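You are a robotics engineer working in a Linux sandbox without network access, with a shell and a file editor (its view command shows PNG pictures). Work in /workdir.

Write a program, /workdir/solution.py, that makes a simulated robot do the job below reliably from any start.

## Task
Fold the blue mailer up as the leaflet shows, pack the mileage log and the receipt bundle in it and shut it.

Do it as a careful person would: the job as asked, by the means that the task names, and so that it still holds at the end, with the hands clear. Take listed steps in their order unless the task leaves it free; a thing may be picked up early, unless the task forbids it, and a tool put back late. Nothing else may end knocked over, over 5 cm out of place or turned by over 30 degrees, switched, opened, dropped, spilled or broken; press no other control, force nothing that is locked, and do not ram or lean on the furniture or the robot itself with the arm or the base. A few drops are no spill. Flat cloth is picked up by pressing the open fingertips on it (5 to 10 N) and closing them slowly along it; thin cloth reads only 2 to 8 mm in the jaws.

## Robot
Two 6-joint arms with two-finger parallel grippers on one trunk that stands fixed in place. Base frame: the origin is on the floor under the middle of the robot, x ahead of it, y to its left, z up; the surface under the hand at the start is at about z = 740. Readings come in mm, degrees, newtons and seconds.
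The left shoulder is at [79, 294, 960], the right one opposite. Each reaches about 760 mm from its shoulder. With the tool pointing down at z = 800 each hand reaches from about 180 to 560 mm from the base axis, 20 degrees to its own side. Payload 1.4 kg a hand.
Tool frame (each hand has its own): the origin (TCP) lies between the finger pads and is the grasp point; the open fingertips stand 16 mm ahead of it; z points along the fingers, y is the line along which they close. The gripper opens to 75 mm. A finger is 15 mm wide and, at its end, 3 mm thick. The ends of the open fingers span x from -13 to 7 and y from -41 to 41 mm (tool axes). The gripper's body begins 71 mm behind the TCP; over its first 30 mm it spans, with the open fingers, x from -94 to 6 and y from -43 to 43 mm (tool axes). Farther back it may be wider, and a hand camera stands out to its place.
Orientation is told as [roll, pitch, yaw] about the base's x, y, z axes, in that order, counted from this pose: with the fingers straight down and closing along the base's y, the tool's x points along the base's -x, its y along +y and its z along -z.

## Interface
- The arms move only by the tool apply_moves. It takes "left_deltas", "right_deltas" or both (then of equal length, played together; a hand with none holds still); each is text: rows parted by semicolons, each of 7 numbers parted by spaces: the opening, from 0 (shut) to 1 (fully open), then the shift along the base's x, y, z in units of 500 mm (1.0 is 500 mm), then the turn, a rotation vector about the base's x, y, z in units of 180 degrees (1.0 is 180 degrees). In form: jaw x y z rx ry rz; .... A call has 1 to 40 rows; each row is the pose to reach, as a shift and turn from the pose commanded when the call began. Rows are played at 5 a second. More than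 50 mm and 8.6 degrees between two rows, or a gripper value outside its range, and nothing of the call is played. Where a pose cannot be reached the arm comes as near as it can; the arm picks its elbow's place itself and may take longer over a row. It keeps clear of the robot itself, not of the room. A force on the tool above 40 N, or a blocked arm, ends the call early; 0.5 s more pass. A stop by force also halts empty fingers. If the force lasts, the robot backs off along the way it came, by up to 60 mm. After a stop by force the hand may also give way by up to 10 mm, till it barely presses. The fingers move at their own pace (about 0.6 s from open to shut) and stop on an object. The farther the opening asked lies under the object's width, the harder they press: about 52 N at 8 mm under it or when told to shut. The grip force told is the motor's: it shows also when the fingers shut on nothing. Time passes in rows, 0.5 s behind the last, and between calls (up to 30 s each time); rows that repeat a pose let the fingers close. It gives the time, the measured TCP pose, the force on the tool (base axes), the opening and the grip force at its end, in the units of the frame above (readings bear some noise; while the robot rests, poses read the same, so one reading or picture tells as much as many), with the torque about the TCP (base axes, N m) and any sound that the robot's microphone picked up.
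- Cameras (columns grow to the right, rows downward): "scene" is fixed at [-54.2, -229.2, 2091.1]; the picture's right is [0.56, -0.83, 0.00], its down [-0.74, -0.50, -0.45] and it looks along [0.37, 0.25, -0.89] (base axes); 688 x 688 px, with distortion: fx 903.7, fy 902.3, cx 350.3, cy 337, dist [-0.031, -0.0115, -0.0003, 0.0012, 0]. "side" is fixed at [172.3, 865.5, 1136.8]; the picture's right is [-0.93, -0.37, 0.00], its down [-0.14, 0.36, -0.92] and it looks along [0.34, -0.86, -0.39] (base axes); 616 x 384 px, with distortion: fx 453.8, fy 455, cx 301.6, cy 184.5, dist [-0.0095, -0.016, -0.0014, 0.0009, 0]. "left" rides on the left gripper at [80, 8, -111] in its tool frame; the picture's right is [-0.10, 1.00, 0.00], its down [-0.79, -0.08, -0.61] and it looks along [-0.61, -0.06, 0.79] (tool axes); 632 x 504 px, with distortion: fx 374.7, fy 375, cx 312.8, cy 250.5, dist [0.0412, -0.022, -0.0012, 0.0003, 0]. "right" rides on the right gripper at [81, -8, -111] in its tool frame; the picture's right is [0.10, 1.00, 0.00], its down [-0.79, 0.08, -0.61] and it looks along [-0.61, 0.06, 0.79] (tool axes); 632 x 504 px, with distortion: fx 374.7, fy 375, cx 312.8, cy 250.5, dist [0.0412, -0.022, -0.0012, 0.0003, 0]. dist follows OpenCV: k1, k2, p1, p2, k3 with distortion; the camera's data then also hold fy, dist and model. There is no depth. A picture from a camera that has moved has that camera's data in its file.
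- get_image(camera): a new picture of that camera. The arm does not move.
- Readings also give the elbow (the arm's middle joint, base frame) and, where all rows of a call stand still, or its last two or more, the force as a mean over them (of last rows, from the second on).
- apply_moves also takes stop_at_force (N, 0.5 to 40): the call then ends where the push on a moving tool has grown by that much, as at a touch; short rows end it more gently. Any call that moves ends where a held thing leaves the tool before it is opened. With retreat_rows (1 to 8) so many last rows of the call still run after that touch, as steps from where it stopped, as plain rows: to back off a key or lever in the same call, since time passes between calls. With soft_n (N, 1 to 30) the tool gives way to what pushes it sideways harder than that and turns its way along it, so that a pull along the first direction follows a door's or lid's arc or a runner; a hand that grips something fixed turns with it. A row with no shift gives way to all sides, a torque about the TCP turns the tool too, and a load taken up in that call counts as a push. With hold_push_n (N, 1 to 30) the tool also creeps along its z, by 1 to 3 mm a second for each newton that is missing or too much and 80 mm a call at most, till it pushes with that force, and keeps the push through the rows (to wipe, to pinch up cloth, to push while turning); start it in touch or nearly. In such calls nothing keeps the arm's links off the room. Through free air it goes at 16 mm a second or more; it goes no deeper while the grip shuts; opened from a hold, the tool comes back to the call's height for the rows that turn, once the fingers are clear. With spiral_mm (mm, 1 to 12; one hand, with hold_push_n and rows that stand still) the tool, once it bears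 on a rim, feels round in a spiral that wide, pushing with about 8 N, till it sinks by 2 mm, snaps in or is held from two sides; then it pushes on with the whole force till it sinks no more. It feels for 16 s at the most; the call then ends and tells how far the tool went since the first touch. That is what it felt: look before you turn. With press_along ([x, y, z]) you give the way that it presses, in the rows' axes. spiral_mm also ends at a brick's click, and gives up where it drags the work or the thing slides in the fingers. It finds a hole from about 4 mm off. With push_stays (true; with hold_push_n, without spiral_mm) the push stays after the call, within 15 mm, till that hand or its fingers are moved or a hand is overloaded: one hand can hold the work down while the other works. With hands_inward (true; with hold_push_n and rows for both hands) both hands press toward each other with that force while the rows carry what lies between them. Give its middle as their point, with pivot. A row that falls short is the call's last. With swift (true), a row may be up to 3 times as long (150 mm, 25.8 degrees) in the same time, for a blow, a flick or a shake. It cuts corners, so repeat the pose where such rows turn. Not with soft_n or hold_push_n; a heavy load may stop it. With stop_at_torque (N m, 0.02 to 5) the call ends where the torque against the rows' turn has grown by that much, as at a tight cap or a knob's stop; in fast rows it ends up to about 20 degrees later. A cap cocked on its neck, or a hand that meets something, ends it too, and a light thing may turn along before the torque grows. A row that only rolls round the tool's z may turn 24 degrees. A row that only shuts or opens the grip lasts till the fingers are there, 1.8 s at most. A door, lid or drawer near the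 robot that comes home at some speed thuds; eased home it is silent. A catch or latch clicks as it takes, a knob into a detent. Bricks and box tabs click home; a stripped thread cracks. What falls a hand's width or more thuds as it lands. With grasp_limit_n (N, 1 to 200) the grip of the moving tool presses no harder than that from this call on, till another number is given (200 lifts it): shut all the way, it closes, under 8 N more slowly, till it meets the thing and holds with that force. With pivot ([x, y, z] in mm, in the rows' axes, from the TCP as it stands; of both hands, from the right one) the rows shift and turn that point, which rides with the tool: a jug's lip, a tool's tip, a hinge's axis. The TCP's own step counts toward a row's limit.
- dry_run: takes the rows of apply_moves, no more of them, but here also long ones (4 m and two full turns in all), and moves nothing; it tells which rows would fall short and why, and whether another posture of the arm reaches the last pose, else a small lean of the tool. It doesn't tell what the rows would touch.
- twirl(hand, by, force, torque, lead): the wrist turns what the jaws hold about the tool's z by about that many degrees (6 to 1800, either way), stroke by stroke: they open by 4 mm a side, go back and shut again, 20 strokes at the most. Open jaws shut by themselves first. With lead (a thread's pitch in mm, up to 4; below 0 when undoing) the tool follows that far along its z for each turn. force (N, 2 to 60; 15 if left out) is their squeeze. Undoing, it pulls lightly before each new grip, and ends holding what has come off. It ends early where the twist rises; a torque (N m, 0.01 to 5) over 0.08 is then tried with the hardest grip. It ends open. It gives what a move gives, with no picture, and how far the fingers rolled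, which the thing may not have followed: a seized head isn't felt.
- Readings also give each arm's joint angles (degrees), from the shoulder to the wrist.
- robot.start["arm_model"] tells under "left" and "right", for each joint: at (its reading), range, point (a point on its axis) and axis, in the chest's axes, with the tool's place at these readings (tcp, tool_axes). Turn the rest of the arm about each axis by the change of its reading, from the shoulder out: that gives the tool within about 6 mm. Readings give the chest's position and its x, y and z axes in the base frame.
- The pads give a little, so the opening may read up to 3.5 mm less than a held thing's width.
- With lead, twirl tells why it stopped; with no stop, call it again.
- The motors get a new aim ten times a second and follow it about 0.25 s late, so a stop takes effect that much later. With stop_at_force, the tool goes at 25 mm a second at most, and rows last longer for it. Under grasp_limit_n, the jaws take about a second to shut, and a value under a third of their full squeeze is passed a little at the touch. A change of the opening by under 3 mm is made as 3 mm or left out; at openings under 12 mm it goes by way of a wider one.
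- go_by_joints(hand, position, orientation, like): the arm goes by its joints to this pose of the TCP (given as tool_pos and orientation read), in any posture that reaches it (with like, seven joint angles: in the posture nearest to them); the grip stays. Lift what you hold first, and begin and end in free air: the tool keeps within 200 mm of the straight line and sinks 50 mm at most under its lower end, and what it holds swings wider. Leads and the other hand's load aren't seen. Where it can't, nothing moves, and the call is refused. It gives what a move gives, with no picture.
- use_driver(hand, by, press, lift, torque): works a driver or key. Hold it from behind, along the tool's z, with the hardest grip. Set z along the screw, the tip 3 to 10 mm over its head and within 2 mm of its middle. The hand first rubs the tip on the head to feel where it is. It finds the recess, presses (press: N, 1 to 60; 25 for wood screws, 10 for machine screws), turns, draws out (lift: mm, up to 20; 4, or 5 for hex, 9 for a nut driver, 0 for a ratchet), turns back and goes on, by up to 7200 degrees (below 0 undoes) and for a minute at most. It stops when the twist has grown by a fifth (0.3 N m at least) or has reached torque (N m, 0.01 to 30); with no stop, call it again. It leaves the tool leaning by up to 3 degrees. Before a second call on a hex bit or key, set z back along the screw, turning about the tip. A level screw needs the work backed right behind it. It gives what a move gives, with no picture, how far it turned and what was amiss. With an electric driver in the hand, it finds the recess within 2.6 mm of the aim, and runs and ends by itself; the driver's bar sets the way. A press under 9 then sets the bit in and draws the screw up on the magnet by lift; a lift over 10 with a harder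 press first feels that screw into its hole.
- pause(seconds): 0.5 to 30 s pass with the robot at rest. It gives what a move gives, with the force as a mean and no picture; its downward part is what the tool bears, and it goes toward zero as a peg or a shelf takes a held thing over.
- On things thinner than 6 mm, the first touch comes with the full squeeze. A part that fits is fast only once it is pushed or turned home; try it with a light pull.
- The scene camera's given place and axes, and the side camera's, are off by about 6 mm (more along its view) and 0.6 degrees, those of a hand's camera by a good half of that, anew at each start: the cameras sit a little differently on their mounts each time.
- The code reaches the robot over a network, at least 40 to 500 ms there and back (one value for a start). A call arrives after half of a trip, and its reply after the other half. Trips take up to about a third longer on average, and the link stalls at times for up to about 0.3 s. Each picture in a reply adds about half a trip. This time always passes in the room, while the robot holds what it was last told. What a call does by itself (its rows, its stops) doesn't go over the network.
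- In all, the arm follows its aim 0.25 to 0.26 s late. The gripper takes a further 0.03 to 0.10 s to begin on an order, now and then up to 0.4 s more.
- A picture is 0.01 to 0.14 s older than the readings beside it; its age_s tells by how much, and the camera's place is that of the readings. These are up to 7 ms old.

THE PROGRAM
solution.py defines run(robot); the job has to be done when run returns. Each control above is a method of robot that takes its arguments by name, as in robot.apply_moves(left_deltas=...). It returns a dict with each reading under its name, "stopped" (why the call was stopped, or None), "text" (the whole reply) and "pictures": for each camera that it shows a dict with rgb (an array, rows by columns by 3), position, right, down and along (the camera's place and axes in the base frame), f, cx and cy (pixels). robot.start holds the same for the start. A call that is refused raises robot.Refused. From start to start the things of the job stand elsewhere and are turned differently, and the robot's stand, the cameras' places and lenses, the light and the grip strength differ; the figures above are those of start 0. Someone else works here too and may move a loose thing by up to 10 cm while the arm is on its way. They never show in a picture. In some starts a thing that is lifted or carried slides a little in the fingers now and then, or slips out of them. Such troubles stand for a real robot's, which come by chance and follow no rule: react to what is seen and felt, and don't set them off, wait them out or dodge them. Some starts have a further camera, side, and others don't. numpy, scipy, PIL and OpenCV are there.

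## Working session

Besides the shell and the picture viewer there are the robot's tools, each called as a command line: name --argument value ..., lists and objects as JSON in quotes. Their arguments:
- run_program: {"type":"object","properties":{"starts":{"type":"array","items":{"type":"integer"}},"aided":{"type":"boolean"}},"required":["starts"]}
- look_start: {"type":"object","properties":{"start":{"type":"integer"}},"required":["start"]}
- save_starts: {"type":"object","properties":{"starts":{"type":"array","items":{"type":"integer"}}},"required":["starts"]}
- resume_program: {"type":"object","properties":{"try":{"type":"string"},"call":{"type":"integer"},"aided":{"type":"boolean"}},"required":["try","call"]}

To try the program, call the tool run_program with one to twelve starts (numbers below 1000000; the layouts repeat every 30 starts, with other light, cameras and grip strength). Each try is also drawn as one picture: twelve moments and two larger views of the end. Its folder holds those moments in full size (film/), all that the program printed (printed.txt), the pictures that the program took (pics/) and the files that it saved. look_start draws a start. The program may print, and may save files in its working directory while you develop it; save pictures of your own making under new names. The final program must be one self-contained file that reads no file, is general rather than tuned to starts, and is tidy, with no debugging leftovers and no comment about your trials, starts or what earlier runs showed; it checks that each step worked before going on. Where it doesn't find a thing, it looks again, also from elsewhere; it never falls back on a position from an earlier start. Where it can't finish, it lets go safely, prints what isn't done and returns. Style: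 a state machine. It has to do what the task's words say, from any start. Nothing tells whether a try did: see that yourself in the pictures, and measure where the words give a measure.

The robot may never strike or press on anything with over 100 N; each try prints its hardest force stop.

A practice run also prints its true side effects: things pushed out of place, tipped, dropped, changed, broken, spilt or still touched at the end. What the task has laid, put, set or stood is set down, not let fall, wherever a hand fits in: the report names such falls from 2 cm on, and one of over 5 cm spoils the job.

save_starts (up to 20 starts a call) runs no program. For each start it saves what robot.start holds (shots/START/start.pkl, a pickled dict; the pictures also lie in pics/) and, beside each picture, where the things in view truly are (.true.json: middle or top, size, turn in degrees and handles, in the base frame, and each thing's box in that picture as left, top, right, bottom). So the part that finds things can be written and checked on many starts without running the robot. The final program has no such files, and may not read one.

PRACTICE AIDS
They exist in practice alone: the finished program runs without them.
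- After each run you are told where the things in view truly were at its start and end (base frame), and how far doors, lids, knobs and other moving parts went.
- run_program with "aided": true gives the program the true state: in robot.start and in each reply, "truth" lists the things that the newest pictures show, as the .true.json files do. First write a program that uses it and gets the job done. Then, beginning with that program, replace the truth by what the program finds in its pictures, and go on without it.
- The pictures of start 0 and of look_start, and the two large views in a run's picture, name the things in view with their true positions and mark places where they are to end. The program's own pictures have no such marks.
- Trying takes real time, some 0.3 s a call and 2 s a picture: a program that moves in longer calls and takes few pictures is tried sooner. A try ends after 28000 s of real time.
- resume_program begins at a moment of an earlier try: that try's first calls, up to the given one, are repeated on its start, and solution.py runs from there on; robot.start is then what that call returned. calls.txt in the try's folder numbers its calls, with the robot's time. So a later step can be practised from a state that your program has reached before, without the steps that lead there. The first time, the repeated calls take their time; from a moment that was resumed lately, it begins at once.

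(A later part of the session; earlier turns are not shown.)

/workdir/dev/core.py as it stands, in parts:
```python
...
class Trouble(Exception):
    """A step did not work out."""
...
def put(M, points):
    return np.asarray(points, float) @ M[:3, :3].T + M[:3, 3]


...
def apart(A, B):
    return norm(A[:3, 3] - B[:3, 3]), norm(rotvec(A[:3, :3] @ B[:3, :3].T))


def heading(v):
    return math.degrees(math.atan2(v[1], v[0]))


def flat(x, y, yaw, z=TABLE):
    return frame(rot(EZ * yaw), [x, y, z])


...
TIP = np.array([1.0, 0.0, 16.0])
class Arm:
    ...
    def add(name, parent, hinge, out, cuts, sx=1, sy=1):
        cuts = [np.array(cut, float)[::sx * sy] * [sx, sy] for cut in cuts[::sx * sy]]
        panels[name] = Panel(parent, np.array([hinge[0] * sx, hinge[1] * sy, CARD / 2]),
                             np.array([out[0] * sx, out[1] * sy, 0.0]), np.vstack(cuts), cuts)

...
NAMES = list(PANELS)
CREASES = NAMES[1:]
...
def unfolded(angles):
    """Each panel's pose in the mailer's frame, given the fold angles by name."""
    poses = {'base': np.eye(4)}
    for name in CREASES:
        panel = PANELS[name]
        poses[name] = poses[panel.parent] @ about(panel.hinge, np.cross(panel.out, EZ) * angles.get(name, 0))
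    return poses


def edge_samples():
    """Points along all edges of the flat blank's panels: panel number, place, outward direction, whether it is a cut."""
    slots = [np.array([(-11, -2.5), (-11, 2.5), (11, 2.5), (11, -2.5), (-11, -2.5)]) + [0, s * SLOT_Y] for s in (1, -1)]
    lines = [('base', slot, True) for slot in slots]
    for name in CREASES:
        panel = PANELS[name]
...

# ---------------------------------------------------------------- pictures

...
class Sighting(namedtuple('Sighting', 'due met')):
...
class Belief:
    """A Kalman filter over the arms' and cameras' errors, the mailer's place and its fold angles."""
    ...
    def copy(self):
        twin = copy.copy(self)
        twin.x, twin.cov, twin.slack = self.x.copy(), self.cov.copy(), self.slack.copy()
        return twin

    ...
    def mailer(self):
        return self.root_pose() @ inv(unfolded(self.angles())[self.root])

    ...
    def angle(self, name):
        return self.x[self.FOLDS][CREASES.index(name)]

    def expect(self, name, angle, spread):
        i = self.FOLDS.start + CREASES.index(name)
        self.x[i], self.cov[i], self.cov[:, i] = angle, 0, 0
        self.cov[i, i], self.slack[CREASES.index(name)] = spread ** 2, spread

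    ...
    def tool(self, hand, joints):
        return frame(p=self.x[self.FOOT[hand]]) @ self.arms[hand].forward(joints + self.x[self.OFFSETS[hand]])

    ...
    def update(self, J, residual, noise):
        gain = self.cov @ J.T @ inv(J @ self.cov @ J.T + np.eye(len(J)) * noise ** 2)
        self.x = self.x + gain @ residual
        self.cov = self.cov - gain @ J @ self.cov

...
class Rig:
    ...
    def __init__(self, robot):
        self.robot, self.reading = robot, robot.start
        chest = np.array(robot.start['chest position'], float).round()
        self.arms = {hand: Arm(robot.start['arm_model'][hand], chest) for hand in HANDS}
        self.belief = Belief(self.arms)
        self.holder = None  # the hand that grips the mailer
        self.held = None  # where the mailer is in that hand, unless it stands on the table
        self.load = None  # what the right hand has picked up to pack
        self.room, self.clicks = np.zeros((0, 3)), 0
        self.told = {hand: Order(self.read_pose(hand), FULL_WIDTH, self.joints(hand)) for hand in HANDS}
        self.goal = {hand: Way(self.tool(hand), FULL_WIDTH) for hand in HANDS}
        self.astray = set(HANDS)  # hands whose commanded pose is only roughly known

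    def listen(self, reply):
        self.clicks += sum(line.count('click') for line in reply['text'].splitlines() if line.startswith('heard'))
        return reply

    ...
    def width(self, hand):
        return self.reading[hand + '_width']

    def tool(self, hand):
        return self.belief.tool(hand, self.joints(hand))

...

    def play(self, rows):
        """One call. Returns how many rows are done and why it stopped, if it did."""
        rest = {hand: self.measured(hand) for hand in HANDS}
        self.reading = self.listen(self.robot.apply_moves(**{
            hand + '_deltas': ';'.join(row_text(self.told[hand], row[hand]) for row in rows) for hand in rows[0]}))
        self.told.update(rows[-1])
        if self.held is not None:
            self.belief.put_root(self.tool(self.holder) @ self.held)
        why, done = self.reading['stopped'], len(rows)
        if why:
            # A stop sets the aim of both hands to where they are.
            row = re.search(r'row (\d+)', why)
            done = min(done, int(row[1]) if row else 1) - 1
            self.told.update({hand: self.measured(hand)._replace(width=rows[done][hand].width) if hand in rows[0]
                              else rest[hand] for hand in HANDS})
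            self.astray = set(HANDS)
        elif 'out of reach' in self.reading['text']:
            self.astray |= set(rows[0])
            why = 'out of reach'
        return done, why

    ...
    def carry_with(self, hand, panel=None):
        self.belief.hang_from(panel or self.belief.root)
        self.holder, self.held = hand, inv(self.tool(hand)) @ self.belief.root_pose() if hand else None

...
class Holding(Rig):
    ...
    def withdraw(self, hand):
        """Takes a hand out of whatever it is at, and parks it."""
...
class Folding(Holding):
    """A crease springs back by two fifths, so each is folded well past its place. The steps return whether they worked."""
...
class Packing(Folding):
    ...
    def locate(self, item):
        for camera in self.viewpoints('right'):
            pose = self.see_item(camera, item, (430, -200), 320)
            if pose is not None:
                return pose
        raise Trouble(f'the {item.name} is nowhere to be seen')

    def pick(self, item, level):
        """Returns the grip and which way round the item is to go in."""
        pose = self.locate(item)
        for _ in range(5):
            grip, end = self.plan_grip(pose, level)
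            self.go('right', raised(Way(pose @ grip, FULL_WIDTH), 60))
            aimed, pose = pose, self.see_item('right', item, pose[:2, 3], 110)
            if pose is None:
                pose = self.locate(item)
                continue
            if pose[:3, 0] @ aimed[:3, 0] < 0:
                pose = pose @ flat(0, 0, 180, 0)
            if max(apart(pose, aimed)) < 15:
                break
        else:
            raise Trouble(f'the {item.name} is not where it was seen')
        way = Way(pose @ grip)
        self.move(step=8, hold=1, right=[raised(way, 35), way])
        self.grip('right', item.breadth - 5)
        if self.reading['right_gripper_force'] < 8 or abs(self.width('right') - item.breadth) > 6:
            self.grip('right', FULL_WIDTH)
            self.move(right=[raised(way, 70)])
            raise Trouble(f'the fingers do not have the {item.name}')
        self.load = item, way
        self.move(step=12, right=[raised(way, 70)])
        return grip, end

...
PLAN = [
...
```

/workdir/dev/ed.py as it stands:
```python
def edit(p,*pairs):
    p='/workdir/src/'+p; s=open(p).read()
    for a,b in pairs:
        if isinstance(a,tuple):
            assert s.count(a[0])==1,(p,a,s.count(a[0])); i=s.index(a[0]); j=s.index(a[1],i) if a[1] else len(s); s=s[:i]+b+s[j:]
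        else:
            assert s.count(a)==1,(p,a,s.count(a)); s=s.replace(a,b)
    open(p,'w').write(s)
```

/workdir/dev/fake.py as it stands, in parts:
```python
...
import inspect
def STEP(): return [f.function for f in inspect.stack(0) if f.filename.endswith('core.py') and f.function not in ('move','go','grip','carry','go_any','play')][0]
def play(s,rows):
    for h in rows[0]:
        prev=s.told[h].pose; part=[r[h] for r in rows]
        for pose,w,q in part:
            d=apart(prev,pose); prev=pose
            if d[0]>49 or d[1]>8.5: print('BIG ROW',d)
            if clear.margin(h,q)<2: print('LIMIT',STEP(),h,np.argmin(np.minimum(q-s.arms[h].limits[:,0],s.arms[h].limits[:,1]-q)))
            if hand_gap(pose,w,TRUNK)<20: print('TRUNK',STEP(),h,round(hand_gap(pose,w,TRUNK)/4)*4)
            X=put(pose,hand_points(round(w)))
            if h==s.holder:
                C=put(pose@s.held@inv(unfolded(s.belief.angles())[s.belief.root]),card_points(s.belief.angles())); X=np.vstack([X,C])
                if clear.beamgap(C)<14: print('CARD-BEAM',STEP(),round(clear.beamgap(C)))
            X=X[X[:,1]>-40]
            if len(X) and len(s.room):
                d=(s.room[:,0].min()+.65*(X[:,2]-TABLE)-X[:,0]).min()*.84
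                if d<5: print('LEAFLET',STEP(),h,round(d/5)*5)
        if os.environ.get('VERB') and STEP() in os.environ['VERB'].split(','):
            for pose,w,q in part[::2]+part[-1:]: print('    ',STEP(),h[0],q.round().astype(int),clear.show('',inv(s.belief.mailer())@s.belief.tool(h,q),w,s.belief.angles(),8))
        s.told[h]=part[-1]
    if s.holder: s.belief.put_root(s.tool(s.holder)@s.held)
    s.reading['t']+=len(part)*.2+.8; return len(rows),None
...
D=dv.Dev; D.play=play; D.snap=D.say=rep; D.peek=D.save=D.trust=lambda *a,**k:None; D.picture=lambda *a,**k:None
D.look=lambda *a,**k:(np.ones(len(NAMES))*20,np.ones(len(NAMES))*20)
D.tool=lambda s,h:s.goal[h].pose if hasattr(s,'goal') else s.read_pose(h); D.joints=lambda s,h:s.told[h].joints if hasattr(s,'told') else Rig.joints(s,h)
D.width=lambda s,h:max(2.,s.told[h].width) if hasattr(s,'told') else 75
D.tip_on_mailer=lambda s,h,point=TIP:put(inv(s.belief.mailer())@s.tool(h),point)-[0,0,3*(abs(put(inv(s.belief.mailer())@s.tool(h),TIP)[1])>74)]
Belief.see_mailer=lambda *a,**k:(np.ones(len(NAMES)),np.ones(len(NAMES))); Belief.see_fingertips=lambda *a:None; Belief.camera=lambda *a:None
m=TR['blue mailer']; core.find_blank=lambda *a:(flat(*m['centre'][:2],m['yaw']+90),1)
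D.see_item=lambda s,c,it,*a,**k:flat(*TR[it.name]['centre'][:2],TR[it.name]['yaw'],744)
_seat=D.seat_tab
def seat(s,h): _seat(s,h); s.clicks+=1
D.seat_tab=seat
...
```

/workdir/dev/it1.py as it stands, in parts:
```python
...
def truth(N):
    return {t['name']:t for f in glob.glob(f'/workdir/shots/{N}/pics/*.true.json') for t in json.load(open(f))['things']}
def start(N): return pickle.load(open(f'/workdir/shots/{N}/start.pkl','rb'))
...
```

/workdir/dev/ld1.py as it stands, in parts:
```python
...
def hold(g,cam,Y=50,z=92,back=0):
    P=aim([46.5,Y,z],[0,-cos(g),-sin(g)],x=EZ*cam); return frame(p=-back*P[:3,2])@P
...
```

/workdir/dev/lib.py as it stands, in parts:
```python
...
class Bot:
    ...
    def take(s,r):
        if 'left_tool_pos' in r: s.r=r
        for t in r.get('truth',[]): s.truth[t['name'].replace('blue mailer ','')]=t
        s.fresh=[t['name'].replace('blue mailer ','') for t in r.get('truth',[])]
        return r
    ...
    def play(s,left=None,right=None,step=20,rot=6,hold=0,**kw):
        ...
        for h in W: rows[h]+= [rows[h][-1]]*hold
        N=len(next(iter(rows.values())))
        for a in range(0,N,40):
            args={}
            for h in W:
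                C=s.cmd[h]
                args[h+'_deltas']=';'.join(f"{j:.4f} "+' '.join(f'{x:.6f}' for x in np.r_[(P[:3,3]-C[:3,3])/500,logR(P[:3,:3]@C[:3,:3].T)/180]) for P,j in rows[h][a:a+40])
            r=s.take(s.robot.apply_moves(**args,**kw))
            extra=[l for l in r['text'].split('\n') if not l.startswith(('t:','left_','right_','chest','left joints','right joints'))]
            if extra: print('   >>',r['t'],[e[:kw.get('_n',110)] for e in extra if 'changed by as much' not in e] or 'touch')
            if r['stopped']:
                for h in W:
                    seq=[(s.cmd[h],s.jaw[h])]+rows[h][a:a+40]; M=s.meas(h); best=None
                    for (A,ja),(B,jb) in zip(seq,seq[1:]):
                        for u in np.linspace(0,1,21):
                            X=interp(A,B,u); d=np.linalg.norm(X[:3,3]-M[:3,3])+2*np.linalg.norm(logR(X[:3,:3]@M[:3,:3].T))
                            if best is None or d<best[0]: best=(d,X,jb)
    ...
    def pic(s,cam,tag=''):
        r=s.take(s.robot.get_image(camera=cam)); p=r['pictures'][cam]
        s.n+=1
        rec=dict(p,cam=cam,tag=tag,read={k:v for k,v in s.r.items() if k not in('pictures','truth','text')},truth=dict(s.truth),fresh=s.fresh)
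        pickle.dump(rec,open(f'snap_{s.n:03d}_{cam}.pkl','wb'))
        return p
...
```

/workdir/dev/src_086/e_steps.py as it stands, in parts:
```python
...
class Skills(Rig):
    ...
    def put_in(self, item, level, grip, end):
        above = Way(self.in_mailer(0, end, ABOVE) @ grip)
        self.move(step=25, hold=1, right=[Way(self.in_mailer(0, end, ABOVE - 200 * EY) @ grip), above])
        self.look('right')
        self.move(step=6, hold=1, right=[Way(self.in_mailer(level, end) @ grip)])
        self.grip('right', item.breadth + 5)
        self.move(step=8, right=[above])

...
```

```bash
        grip, end = self.pick(item, level)
        above = Way(self.in_mailer(0, end, ABOVE) @ grip)
        self.move(step=25, right=[Way(self.in_mailer(0, end, ABOVE - 200 * EY) @ grip)])
        self.look('scene')
        self.move(step=25, hold=1, right=[above])
        self.look('right')
        self.move(step=6, hold=1, right=[Way(self.in_mailer(level, end) @ grip)])
        self.load = None
        self.grip('right', item.breadth + 5)
        self.move(step=8, hold=1, right=[above])
        packed = self.lies_inside(item, level)
        self.park('right')
        return packed


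# ---------------------------------------------------------------- the lid

# How the hands are turned in the lid's frame, and for each flap the point of its crease about which they work.
FROM_TOP = aim([0, 0, 0], [-cos(35), sin(35), 0], x=-EY)[:3, :3]
SHUTTING = aim([0, 0, 0], [-cos(25), -sin(25), 0], x=EY)[:3, :3]
LID_FOLDS = {'tuck flap': (FROM_TOP, np.array([TUCK_X, -12, CARD / 2]), 40),
             **{hand + ' lid wing': (FROM_SIDE[hand], np.array([145, s * WING_Y, CARD / 2]), 33) for hand, s in SIDE.items()}}


class Shutting(Packing):
    def round_crease(self, name, angle, behind):
        """One fingertip on a flap of the lid at a fold angle, the other so far behind the lid."""
        R, spot, lever = LID_FOLDS[name]
        along, inward = fold_axes(name, angle)
        tip = spot + lever * along - CARD / 2 * inward
        width = max(tip[2] + behind, 6)
        return Way(self.lid() @ frame(R, tip - R @ pad(np.sign(R[2, 1]), width)), width)

    def fingertip(self, hand, name):
        """The pushing finger's tip from a flap's crease: along the flat flap and off it."""
        R, spot, _ = LID_FOLDS[name]
        tip = put(inv(self.lid()) @ self.tool(hand), pad(np.sign(R[2, 1]), self.width(hand))) - spot
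        return np.array([tip @ PANELS[name].out, tip[2]])

    def push_flap(self, hand, name, angle, behind, force):
        """The force lags the aim: ahead of the flap it would make the fingertip slide toward the crease."""
        way = self.round_crease(name, angle, behind)
        finger = pad(np.sign(LID_FOLDS[name][0][2, 1]), way.width)
        push = self.lid()[:3, :3] @ (force * fold_axes(name, angle - 15)[1] * [1, 1, behind > 0])
        bracing = self.goal[self.holder]
        reaction = (push * [-1, -1, 0], put(inv(bracing.pose) @ way.pose, finger))
        self.move(step=12, hold=1, **{hand: [way._replace(loads=[(push, finger)])],
                                      self.holder: [bracing._replace(loads=[*bracing.loads[:1], reaction])]})

    def push_round(self, hand, name, most):
        """Pushes a flap round, step by step as it follows. Returns the force that this takes."""
        self.go(hand, drawn_back(self.round_crease(name, -25, 0), 50))
        self.look(hand)
        self.push_flap(hand, name, -25, 0, 0)
        angle, lever, extra = 0, LID_FOLDS[name][2], 0
        for _ in range(16):
            target = min(angle + 22, most + 12)
            force = crease_moment(name, 90) / np.clip(lever, 26, 45) + extra
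            self.push_flap(hand, name, target, 14, force)
            angle, lever = heading(self.fingertip(hand, name)), norm(self.fingertip(hand, name))
            extra = np.clip(extra + (target - angle) / 22, -1.5, 2)
            self.belief.expect(name, 0.6 * angle, 8)
            if angle > most:
                return force
        raise Trouble(f'the {name} does not fold')

    def fold_wing(self, hand):
        """A wing has to stay square to the lid: it is squeezed toward the lid and springs back."""
        name = hand + ' lid wing'
        force = self.push_round(hand, name, 120)
        self.push_flap(hand, name, 138, 6, force)
        self.push_flap(hand, name, 150, 0, force)
        self.grip(hand, CARD - 0.47 * self.fingertip(hand, name)[0])
        self.wait(SETTING_TIME)
        self.push_flap(hand, name, 130, 5, force / 2)
        self.push_flap(hand, name, 85, 10, 0)
        self.move(step=10, **{hand: [drawn_back(self.goal[hand], 50)]})
        self.belief.expect(name, 91, 5)
        self.measure(hand, name, 72, 50, 10)
        return self.belief.angle(name) > 78

    def fold_tuck(self):
        """The tuck flap is folded no farther than need be: its spring is what keeps the lid shut."""
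        self.push_round('right', 'tuck flap', 82)
        self.wait(SETTING_TIME)
        self.push_flap('right', 'tuck flap', 45, 14, 0)
        self.move(step=10, right=[drawn_back(self.goal['right'], 50)])
        self.belief.expect('tuck flap', 58, 8)
        self.measure('right', 'tuck flap', 35, 10)
        return self.belief.angle('tuck flap') > 32

    def astride_tuck(self, lid, tuck, slant=20, behind=0, gap=0, extra=0):
        """With the lid this far shut: one fingertip on the tuck flap, the other on or behind the lid."""
        along, inward = fold_axes('tuck flap', tuck)
        tip = [TUCK_X, 20, CARD / 2] + 34 * along - (CARD / 2 + gap) * inward
        R, width = rot(EY * slant) @ SHUTTING, tip[2] / cos(slant) + behind
        pose = self.belief.mailer() @ unfolded({'back wall': 90, 'lid': lid})['lid']
        push = pose[:3, :3] @ (blend({0: (-3.5, 0, 0.3), 35: (-3.5, 0, 2), 60: (-2.8, 0, 2)}, lid) + extra * EZ)
        return Way(pose @ frame(R, tip - R @ pad(-1, width)), width, [] if gap else [(push, TIP)])

    def felt_lid(self):
        """How far lid and tuck flap are folded, by the fingertips that lie on them."""
        rear, front = (self.tip_on_mailer('left', pad(finger, self.width('left'))) for finger in (1, -1))
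        out = rear - [WALL_X, 0, CARD / 2 + WALL_H]
        lid = heading([out[2], -out[0]]) + math.degrees(CARD / 2 / norm(out[::2]))
        out = put(inv(unfolded({'back wall': 90, 'lid': lid})['lid']), front) - [TUCK_X, 0, CARD / 2]
        return lid, heading(out[::2]) + math.degrees(CARD / 2 / norm(out[::2]))

    def on_lid(self, lid, tilt, width, force):
        """The rear fingertip on the lid."""
        R = rot(EY * (lid - tilt)) @ SHUTTING
        pose = unfolded({'back wall': 90, 'lid': lid})['lid'] @ frame(R, [LID_X + 60, 20, 0] - R @ pad(1, width))
        return pressing(Way(self.belief.mailer() @ pose, width), -force * EZ)

    def watch_lid(self, lid, tuck):
        self.belief.lay_mailer(4, 2)
        self.belief.expect('lid', lid, 4)
        self.belief.expect('tuck flap', tuck, 6)
        self.belief.fit(self.picture('right'), 25)
        return self.belief.angle('lid'), self.belief.angle('tuck flap')

    def enter_tuck(self):
        """Turns the lid down with the tuck flap held just so far in that it passes the front wall."""
        self.go('right', self.at([-65, -175, 70], lean(30, -105, -105), 60))
        self.look('right')
        start = self.belief.angle('tuck flap')
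        self.go('left', raised(self.astride_tuck(0, start, 8, 14), 35))
        self.look('left')
        target, fold, extra = 10, 122, 0
        self.move(step=8, hold=1, left=[self.astride_tuck(0, start, 8, 14, 4), self.astride_tuck(3, 85, 16, 10),
                                       self.astride_tuck(8, 105, 20, 5), self.astride_tuck(target, fold)])
        for _ in range(14):
            lid, tuck = self.watch_lid(*self.felt_lid())
            if lid > 64:
                return
            fold += 0.6 * (np.clip(tuck, 115, 123) - tuck)
            extra = np.clip(extra + (target - lid + 2) / 20, -1, 2)
            if lid < 38 or tuck > 110:
                target = min(target + 9, lid + 14, 66)
            self.move(step=6, turn=4, hold=1, left=[self.astride_tuck(target, fold, extra=extra)])
        raise Trouble('the lid does not come down')

    def press_lid(self):
        self.move(step=6, turn=4, hold=1, left=[self.on_lid(68, 30, 42, 4), self.on_lid(70, 8, 56, 4)])
        self.move(step=5, turn=4, hold=2, left=[self.on_lid(80, 3, 56, 6), self.on_lid(90, 0, 56, 10)])
        self.wait(2 * SETTING_TIME)
        way = self.on_lid(90, 0, 56, 0)
        self.move(step=2, left=[way, raised(way, 16)])
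        self.move(left=[raised(way, 60)])
        for name in ('lid', 'tuck flap'):
            self.belief.expect(name, 90, 3)

    def shut_lid(self):
        self.enter_tuck()
        self.press_lid()
        self.park('left')
        self.measure('right', 'lid', 78, 66, 54)
        self.park('right')
        self.measure('scene', 'lid', 78, 66, 54)
        return self.belief.angle('lid') > 85
EOF
cat > src/f_machine.py <<'EOF'


# ---------------------------------------------------------------- the state machine

Step = namedtuple('Step', 'name hold work args', defaults=((),))
PLAN = [
    Step('fold up the back wall', Holding.hold_base, Folding.fold_back_wall),
    Step('fold up the front wall', Holding.hold_base, Folding.fold_front_wall),
    Step('turn in the left ears', Holding.hold_front_wall, Folding.fold_ears, ['left']),
    Step('raise the left side', Holding.hold_front_wall, Folding.raise_strip, ['left']),
    Step('right the back wall', Holding.hold_front_wall, Folding.right_back_wall),
    Step('lock the left side', Holding.hold_front_wall, Folding.lock_wall, ['left']),
    Step('turn in the right ears', Holding.hold_left_wall, Folding.fold_ears, ['right']),
    Step('raise the right side', Holding.hold_left_wall, Folding.raise_strip, ['right']),
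    Step('lock the right side', Holding.hold_left_wall, Folding.lock_wall, ['right']),
    Step('pack the mileage log', Holding.hold_nothing, Packing.pack, [ITEMS[0], 0]),
    Step('pack the receipt bundle', Holding.hold_nothing, Packing.pack, [ITEMS[1], THICK]),
    Step('fold the right wing', Holding.hold_lid, Shutting.fold_wing, ['right']),
    Step('fold the tuck flap', Holding.hold_lid, Shutting.fold_tuck),
    Step('fold the left wing', Holding.hold_front, Shutting.fold_wing, ['left']),
    Step('shut the lid', Holding.hold_nothing, Shutting.shut_lid)]
TRIES = 5


class Job(Shutting):
    """Each state returns the next one. A trouble leads to back_off, to release or, after too many, to give_up."""

    def __init__(self, robot):
        super().__init__(robot)
        self.plan, self.hold, self.troubles, self.calibrated = list(PLAN), None, 0, False

    def run(self, state=None):
        state = state or self.begin
        while state:
            try:
                state = state()
            except (Trouble, self.robot.Refused) as trouble:
                state = self.react(state, trouble)

    def react(self, state, trouble):
        print(f'Trouble in trying to {self.plan[0].name}: {trouble}')
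        self.troubles += 1
        if self.troubles >= TRIES:
            return self.give_up
        return self.back_off if state == self.work and self.hold and not isinstance(trouble, Lost) else self.release

    def begin(self):
        self.move(step=40, turn=8, **{hand: [self.parked(hand)._replace(width=FULL_WIDTH)] for hand in HANDS})
        return self.search

    def search(self):
        if not self.calibrated:
            self.belief = Belief(self.arms)
        self.find_mailer()
        self.park(*HANDS)
        if not self.calibrated:
            self.calibrate()
            self.calibrated = True
        return self.take_hold

    def take_hold(self):
        hold = self.plan[0].hold
        if hold != self.hold:
            self.hold = None
            hold(self)
            self.hold = hold
        return self.work

    def work(self):
        step = self.plan[0]
        if not step.work(self, *step.args):
            raise Trouble('the check fails')
        self.plan.pop(0)
        self.troubles = 0
        return self.take_hold if self.plan else self.finish

    def back_off(self):
        """The working hand gets clear, the holding one stays."""
        for hand in HANDS:
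            if hand != self.holder:
                self.withdraw(hand)
        return self.take_hold

    def clear_hands(self):
        self.hold = None
        for hand in sorted(HANDS, key=lambda hand: hand == self.holder):
            with contextlib.suppress(Trouble, self.robot.Refused):
                if hand == self.holder:
                    self.lay_down()
            with contextlib.suppress(Trouble, self.robot.Refused):
                self.withdraw(hand)

    def release(self):
        self.clear_hands()
        return self.search

    def give_up(self):
        self.clear_hands()
        print('Not done:', ', '.join(step.name for step in self.plan))

    def finish(self):
        print('The mailer is folded, packed and shut.')


def run(robot):
    Job(robot).run()
EOF
cd dev; python3 - <<'EOF'
from ed import edit
edit('a_geom.py',('import copy','import contextlib\nimport copy'))
edit('c_vision.py',('''    def fails(self):''','''    def share(self):
        return self.met / max(self.due, 1)

    def fails(self):'''),
('''        if picture.name in HANDS:
            moved = np.abs(picture.joints - self.last_joints.get(picture.name, picture.joints))
            self.loosen(self.OFFSETS[picture.name], 0.04 + 0.15 * np.tanh(moved / 15))
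            self.last_joints[picture.name] = picture.joints
''',''),
('''        prior, weight = self.x, inv(self.cov)
''','''        if picture.name in HANDS:
            moved = np.abs(picture.joints - self.last_joints.get(picture.name, picture.joints))
            self.loosen(self.OFFSETS[picture.name], 0.04 + 0.15 * np.tanh(moved / 15))
            self.last_joints = {**self.last_joints, picture.name: picture.joints}
        prior, weight = self.x, inv(self.cov)
'''))
EOF
python3 mk.py; python3 -c "import core"
```

```text
(no output)
```

```bash
cd /workdir/dev; python3 - <<'EOF'
from ed import edit
edit('d_rig.py',("""        self.holder = None  # the hand that grips the mailer
""","""        self.holder = None  # the hand that grips the mailer
        self.hold = None  # the method that gave it its hold
"""),("        self.room, self.clicks = np.zeros((0, 3)), 0\n","        self.room, self.clicks, self.put_in = np.zeros((0, 3)), 0, set()\n"))
edit('e_steps.py',
("""                return pose
        raise Trouble(f'the {item.name} is nowhere to be seen')

    def pick(self, item, level):
        \"\"\"Returns the grip and which way round the item is to go in.\"\"\"
        pose = self.locate(item)
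        for _ in range(5):
""","""                return pose

    def pick(self, item, pose, level):
        \"\"\"Returns the grip and which way round the item is to go in.\"\"\"
        for _ in range(5):
            if pose is None:
                raise Trouble(f'the {item.name} is nowhere to be seen')
"""),
("""        grip, end = self.pick(item, level)
""","""        pose = self.locate(item)
        if item.name in self.put_in and (pose is None or apart(pose, self.belief.mailer())[0] < 45):
            return True
        grip, end = self.pick(item, pose, level)
"""),
("""        self.load = None
        self.grip('right', item.breadth + 5)
""","""        self.load = None
        self.put_in.add(item.name)
        self.grip('right', item.breadth + 5)
"""))
edit('f_machine.py',
("self.plan, self.hold, self.troubles, self.calibrated = list(PLAN), None, 0, False","self.plan, self.troubles, self.calibrated = list(PLAN), 0, False"),
("""                self.withdraw(hand)

    def release""","""                self.withdraw(hand)
        self.carry_with(None)
        if self.belief.angle('front wall') > 35 and self.belief.angle('left inner wall') < 80:
            self.belief.expect('front wall', 66, 8)

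    def release"""),
("""            self.calibrated = True
""","""            self.calibrated = True
        if self.plan[0].work == Folding.fold_front_wall and self.belief.angle('front wall') > 35:
            self.plan.pop(0)
"""))
EOF
cat > dv.py <<'EOF'
from core import *
import pickle,os,time,glob,traceback
np.set_printoptions(precision=1,suppress=True,linewidth=200)
FAKE=False
def short(n): return ''.join(w[0] for w in n.split())
TAGS='bw fw lears lraise rbw llock rears rraise rlock log bundle rwing tuck lwing shut'.split()
class Spy:
    """logs truth and odd texts"""
    def __init__(s,robot): s.calls=0; s.robot=robot; s.Refused=robot.Refused; s.start=robot.start; s.truth={}; s.fresh=[]; s.take(robot.start,True)
    def take(s,r,quiet=False):
        if r.get('truth'):
            s.fresh=[t['name'].replace('blue mailer ','') for t in r['truth']]; s.truth.update(zip(s.fresh,r['truth']))
        if 'left_tool_pos' in r:
            s.r=r; extra=[l[:150].replace('; the commanded pose is now the measured one','').replace('the held thing left the tool','LEFT') for l in r['text'].split('\n') if l and not l.startswith(('t:','left_','right_','chest','left joints','right joints'))]
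            if extra and not quiet: print('   >>',r['t'],extra)
        elif 'heard' in str(r.get('text')): print('   >> (pic)',[l for l in r['text'].split('\n') if 'heard' in l])
        return r
    def __getattr__(s,n):
        f=getattr(s.robot,n)
        def call(**k):
            s.calls+=1; return s.take(f(**k))
        return call
    def angles(s):
        m=s.truth.get('blue mailer')
        if not m: return ''
        return f"box {np.round(m['centre']).astype(int).tolist()} {m['yaw']+90:.0f} tilt {m['tilt']} "+' '.join(f"{short(n)}={s.truth[n]['now']:.0f}" for n in CREASES if n in s.fresh and abs(s.truth[n]['now'])>.9)
class Dev(Job):
    until=None
    def __init__(s,robot):
        s.n=0; s.spy=Spy(robot); super().__init__(s.spy)
    def dump(s,data,cam,tag,**more):
        s.n+=1
        pickle.dump(dict(data,cam=cam,tag=tag,read={k:v for k,v in s.reading.items() if k not in('pictures','truth','text')},truth=dict(s.spy.truth),fresh=s.spy.fresh,x=s.belief.x.copy(),cov=s.belief.cov.copy(),slack=s.belief.slack.copy(),anchor=s.belief.anchor.copy(),root=s.belief.root,**more),open(f'snap_{s.n:03d}_{cam}.pkl','wb'))
    def picture(s,camera,tag=''):
        pic=super().picture(camera)
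        s.dump(dict(rgb=pic.rgb,position=pic.pose[:3,3],right=pic.pose[:3,0],down=pic.pose[:3,1],along=pic.pose[:3,2],f=pic.focal[0],fy=pic.focal[1],cx=pic.centre[0],cy=pic.centre[1],dist=pic.dist),camera,tag,hidden=np.packbits(pic.hidden),joints=pic.joints,mount=pic.mount,width=pic.width,own=True); return pic
    def look(s,camera,*a,**k):
        seen=None
        try: seen=super().look(camera,*a,**k); return seen
        finally:
            B=s.belief.mailer(); T=s.spy.truth
            err=' '.join(f"{short(n)}{s.belief.angle(n)-T[n]['now']:+.0f}" for n in CREASES if n in s.spy.fresh and abs(s.belief.angle(n)-T[n]['now'])>7)
            print(f"  look {s.n} {camera} {seen.met if seen else '-'}/{seen.due if seen else '-'} at {put(B,[0,0,1.5])} {heading(B[:3,0]):.0f} tilt {np.degrees(np.arccos(min(1,B[2,2]))):.0f}",' '.join(f'{short(n)}={a:.0f}' for n,a in s.belief.angles().items() if abs(a)>2),'| TRUE',s.spy.angles(),'| ERR '+err if err else '')
    def snap(s,tag,*cams):
        for c in cams or('side',):
            try: s.dump(s.listen(s.spy.get_image(camera=c))['pictures'][c],c,tag)
            except s.robot.Refused: pass
        print(f"[{tag}] t={s.reading['t']:.0f}",s.spy.angles())
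    def peek(s,cam='side'): s.listen(s.spy.get_image(camera=cam))
    def say(s,tag,*hands,at=TIP):
        o=''; B=s.belief.mailer()
        for h in hands: o+=f" | {h[0].upper()} tip {put(inv(B)@s.tool(h),at)} F {B[:3,:3].T@np.array(s.reading.get(h+'_mean force',s.reading[h+'_ft_force']))} w {s.width(h)}"
        print(f' {tag}',s.spy.angles(),o)
    def trust(s):
        for n in CREASES:
            if n in s.spy.truth: s.belief.expect(n,s.spy.truth[n]['now'],1)
    def tag(s): return TAGS[len(PLAN)-len(s.plan)] if s.plan else 'end'
    def work(s):
        tag=s.tag(); s.save('pre_'+tag)
        nxt=super().work(); s.snap(tag,'scene')
        return None if tag==s.until else nxt
    def search(s):
        nxt=super().search(); s.save('search_'+s.tag()); return nxt
    def react(s,state,trouble):
        print('!!',s.tag(),state.__name__,'>'.join(f.name for f in traceback.extract_tb(trouble.__traceback__)[1:]),'call',s.spy.calls,'snap',s.n+1)
        s.snap('TROUBLE','scene','left','right','side'); s.save(f'trouble{s.spy.calls}')
        return super().react(state,trouble)
    def save(s,tag):
        if os.path.exists(f'state_{tag}.pkl'): tag+=f'_{s.spy.calls}'
        d={k:v for k,v in s.__dict__.items() if k not in('robot','spy','until') and not callable(v)}; d['reading']={k:v for k,v in s.reading.items() if k!='pictures'}
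        d['plan']=len(s.plan); d['hold']=s.hold and s.hold.__name__
        pickle.dump((d,s.spy.calls,s.spy.truth),open(f'state_{tag}.pkl','wb')); print('CP',tag,'call',s.spy.calls,'t',s.reading['t'])
    @classmethod
    def load(cls,robot,run,tag):
        s=cls.__new__(cls); s.robot=s.spy=Spy(robot); Job.__init__(s,s.spy)
        d,s.spy.calls,s.spy.truth=pickle.load(open(glob.glob(f'/workdir/runs/{run}*/state_{tag}.pkl')[0],'rb')); s.__dict__.update(d)
        s.plan=PLAN[len(PLAN)-d['plan']:]; s.hold=d['hold'] and getattr(Holding,d['hold'])
        return s
EOF
cat > exp.py <<'EOF'
from dv import *
def run(robot):
    Dev(robot).run()
EOF
python3 - <<'EOF'
s=open('fake.py').read()
a=s.index("D.look=lambda"); b=s.index("D.tool=lambda")
s=s[:a]+"D.look=lambda *a,**k:Sighting(100,100)\n"+s[b:]
s=s.replace("D.width=lambda s,h:max(2.,s.told[h].width) if hasattr(s,'told') else 75","def wd(s,h):\n    if not hasattr(s,'told'): return 75\n    return 0 if STEP0()=='take_by_slot' else max(2.,s.told[h].width)\nD.width=wd")
s=s.replace("def play(","def STEP0(): return sys._getframe(2).f_code.co_name\ndef play(")
s=s.replace("Belief.see_mailer=lambda *a,**k:(np.ones(len(NAMES)),np.ones(len(NAMES)));","Belief.fit=lambda *a,**k:Sighting(100,100); Belief.after=lambda s,*a:(s,Sighting(100,100));")
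s=s.replace("core.find_blank=lambda *a:(flat(*m['centre'][:2],m['yaw']+90),1)","core.find_outline=lambda *a:flat(*m['centre'][:2],m['yaw']+90)\nFake.start['right_gripper_force']=30")
s=s.replace("if h==s.holder:","if h==s.holder and s.held is not None:").replace("    if s.holder: s.belief","    if s.held is not None: s.belief")
s=s.replace("def seat(s,h): _seat(s,h); s.clicks+=1","def seat(s,h): _seat(s,h); s.clicks+=1")
s=s.replace("not in ('move','go','grip','carry','go_any','play')","not in ('move','go','grip','carry','go_any','play','relax')")
open('fake.py','w').write(s)
EOF
python3 mk.py; python3 fake.py 27 | cut -c1-200 | uniq | tail -40
```

```text
LEAFLET lift_blank left -5
LEAFLET lift_blank left 0
LEAFLET lift_blank left 5
bw t=125  R [-26.   -0.    1.5] q[ 49   2 121  -3  94 -55]: b=-2f fw=-3b lfe=-2f gap 232
fw t=157  R [-54.  -48.   15.6] q[ 19   7 143 -50  32 -52]: fw=-2f rfe=4f gap 402
lears t=199  R [-46.5 -48.   17.5] q[ 55  47  96  20  75 -31]: fw=-2f rfe=4f gap 106
lraise t=225  L [-43.3  87.7 126.3] q[ 11  -6 133  33  92  11]:   R [-46.2 -48.   17.5] q[ 54  48  94  21  73 -32]: fw=-3f rfe=4f gap 39
rbw t=235  L [ 30.6 140.3 152. ] q[-20  36  87  72  47 -20]:   R [-46.2 -48.   17.5] q[ 54  48  94  21  73 -32]: fw=-3f rfe=4f gap 100
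llock t=321  L [-24.  78.  74.] q[  9   6 134  22  93  36]:   R [-46.2 -48.   17.5] q[ 54  48  94  21  73 -32]: fw=-3f rfe=4f gap 29
rears t=380  L [-20.8  79.9  25. ] q[ -8  21 133  14  81 -28]: l=0f lfe=-2f llw=-0f low=-5f lwt=-5f liw=-5f gap 608
rraise t=408  L [-20.8  79.9  25. ] q[ 15  17 139  10  95  14]: l=0f lfe=-2f llw=-0f low=-5f lwt=-5f liw=-5f  R [-43.4 -87.7 126.3] q[ 56  34  82  51 105  54]:  gap 87
rlock t=514  L [-20.8  79.9  25. ] q[ 15  17 139  10  95  14]: l=0f lfe=-2f llw=-0f low=-5f lwt=-5f liw=-5f  R [-24. -78.  74.] q[ 53  40  84  45 103  80]:  gap 61
log t=563 gap 555
bundle t=592 gap 556
rwing t=630  L [46.5 50.  93. ] q[ -7  38 114  37  41  79]: l=-2f llw=-2f  R [  35.9 -122.7  118.7] q[ 24  24 125 -14  32 -40]:  gap 137
tuck t=649  L [46.5 50.  93. ] q[ -7  38 114  37  41  79]: l=-2f llw=-2f  R [ 40.6 -40.7 216.3] q[ 43  35  63  56  65 -41]:  gap 80
lwing t=701  L [ 35.9 115.8 130.8] q[-18  36 106  59  41  62]:   R [-46.5 -42.   11. ] q[ 57  50  88  34  82 -32]: fw=-2f rlw=3b gap 39
shut t=764 gap 553
The mailer is folded, packed and shut.
cpu 5.5
```

```bash
cd /workdir; ls; ls dev dev/src; wc -l dev/src/*.py; cat solution.py; cat dev/exp.py
```

```text
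dev
lg
pics
runs
shots
solution.py
src
start0
dev:
__pycache__
allfake.sh
avg.py
body.py
cal22.pkl
calfit.py
calfit2.py
clear.py
core.py
core086.py
dbg.py
design.py
dv.py
ed.py
ev1.py
ev2.py
ev3.py
exp.py
exp_right.py
fake.py
fitk.py
it1.py
it2.py
lagfit.py
lagfit2.py
lagfit3.py
lay.py
ld1.py
ld2.py
ld3.py
ld4.py
lib.py
mk.py
o1.py
o2.py
o3.py
o4.py
o5.py
o6.py
o7.py
o8.py
opt.py
ov.py
p1.py
p2.py
p3.py
p4.py
pk1.py
pk2.py
pp.py
rect.py
sheet.py
src_086
t1.py
t2.py
t3.py
t9.py
tips.py
top.py
top2.py
vis0.py
which
zoom.py
import sys; sys.path.insert(0,'/workdir/dev')
import exp
def run(robot):
    import io, contextlib, traceback
    with open('log.txt','w') as f, contextlib.redirect_stdout(f):
        try: exp.run(robot)
        except Exception: print(traceback.format_exc()[-700:])
from dv import *
def run(robot):
    Dev(robot).run()ls: cannot access 'dev/src': No such file or directory
wc: 'dev/src/*.py': No such file or directory
```

```bash
cd /workdir/dev; cat src/a_geom.py src/b_mailer.py
```

```text
cat: src/a_geom.py: No such file or directory
cat: src/b_mailer.py: No such file or directory
```

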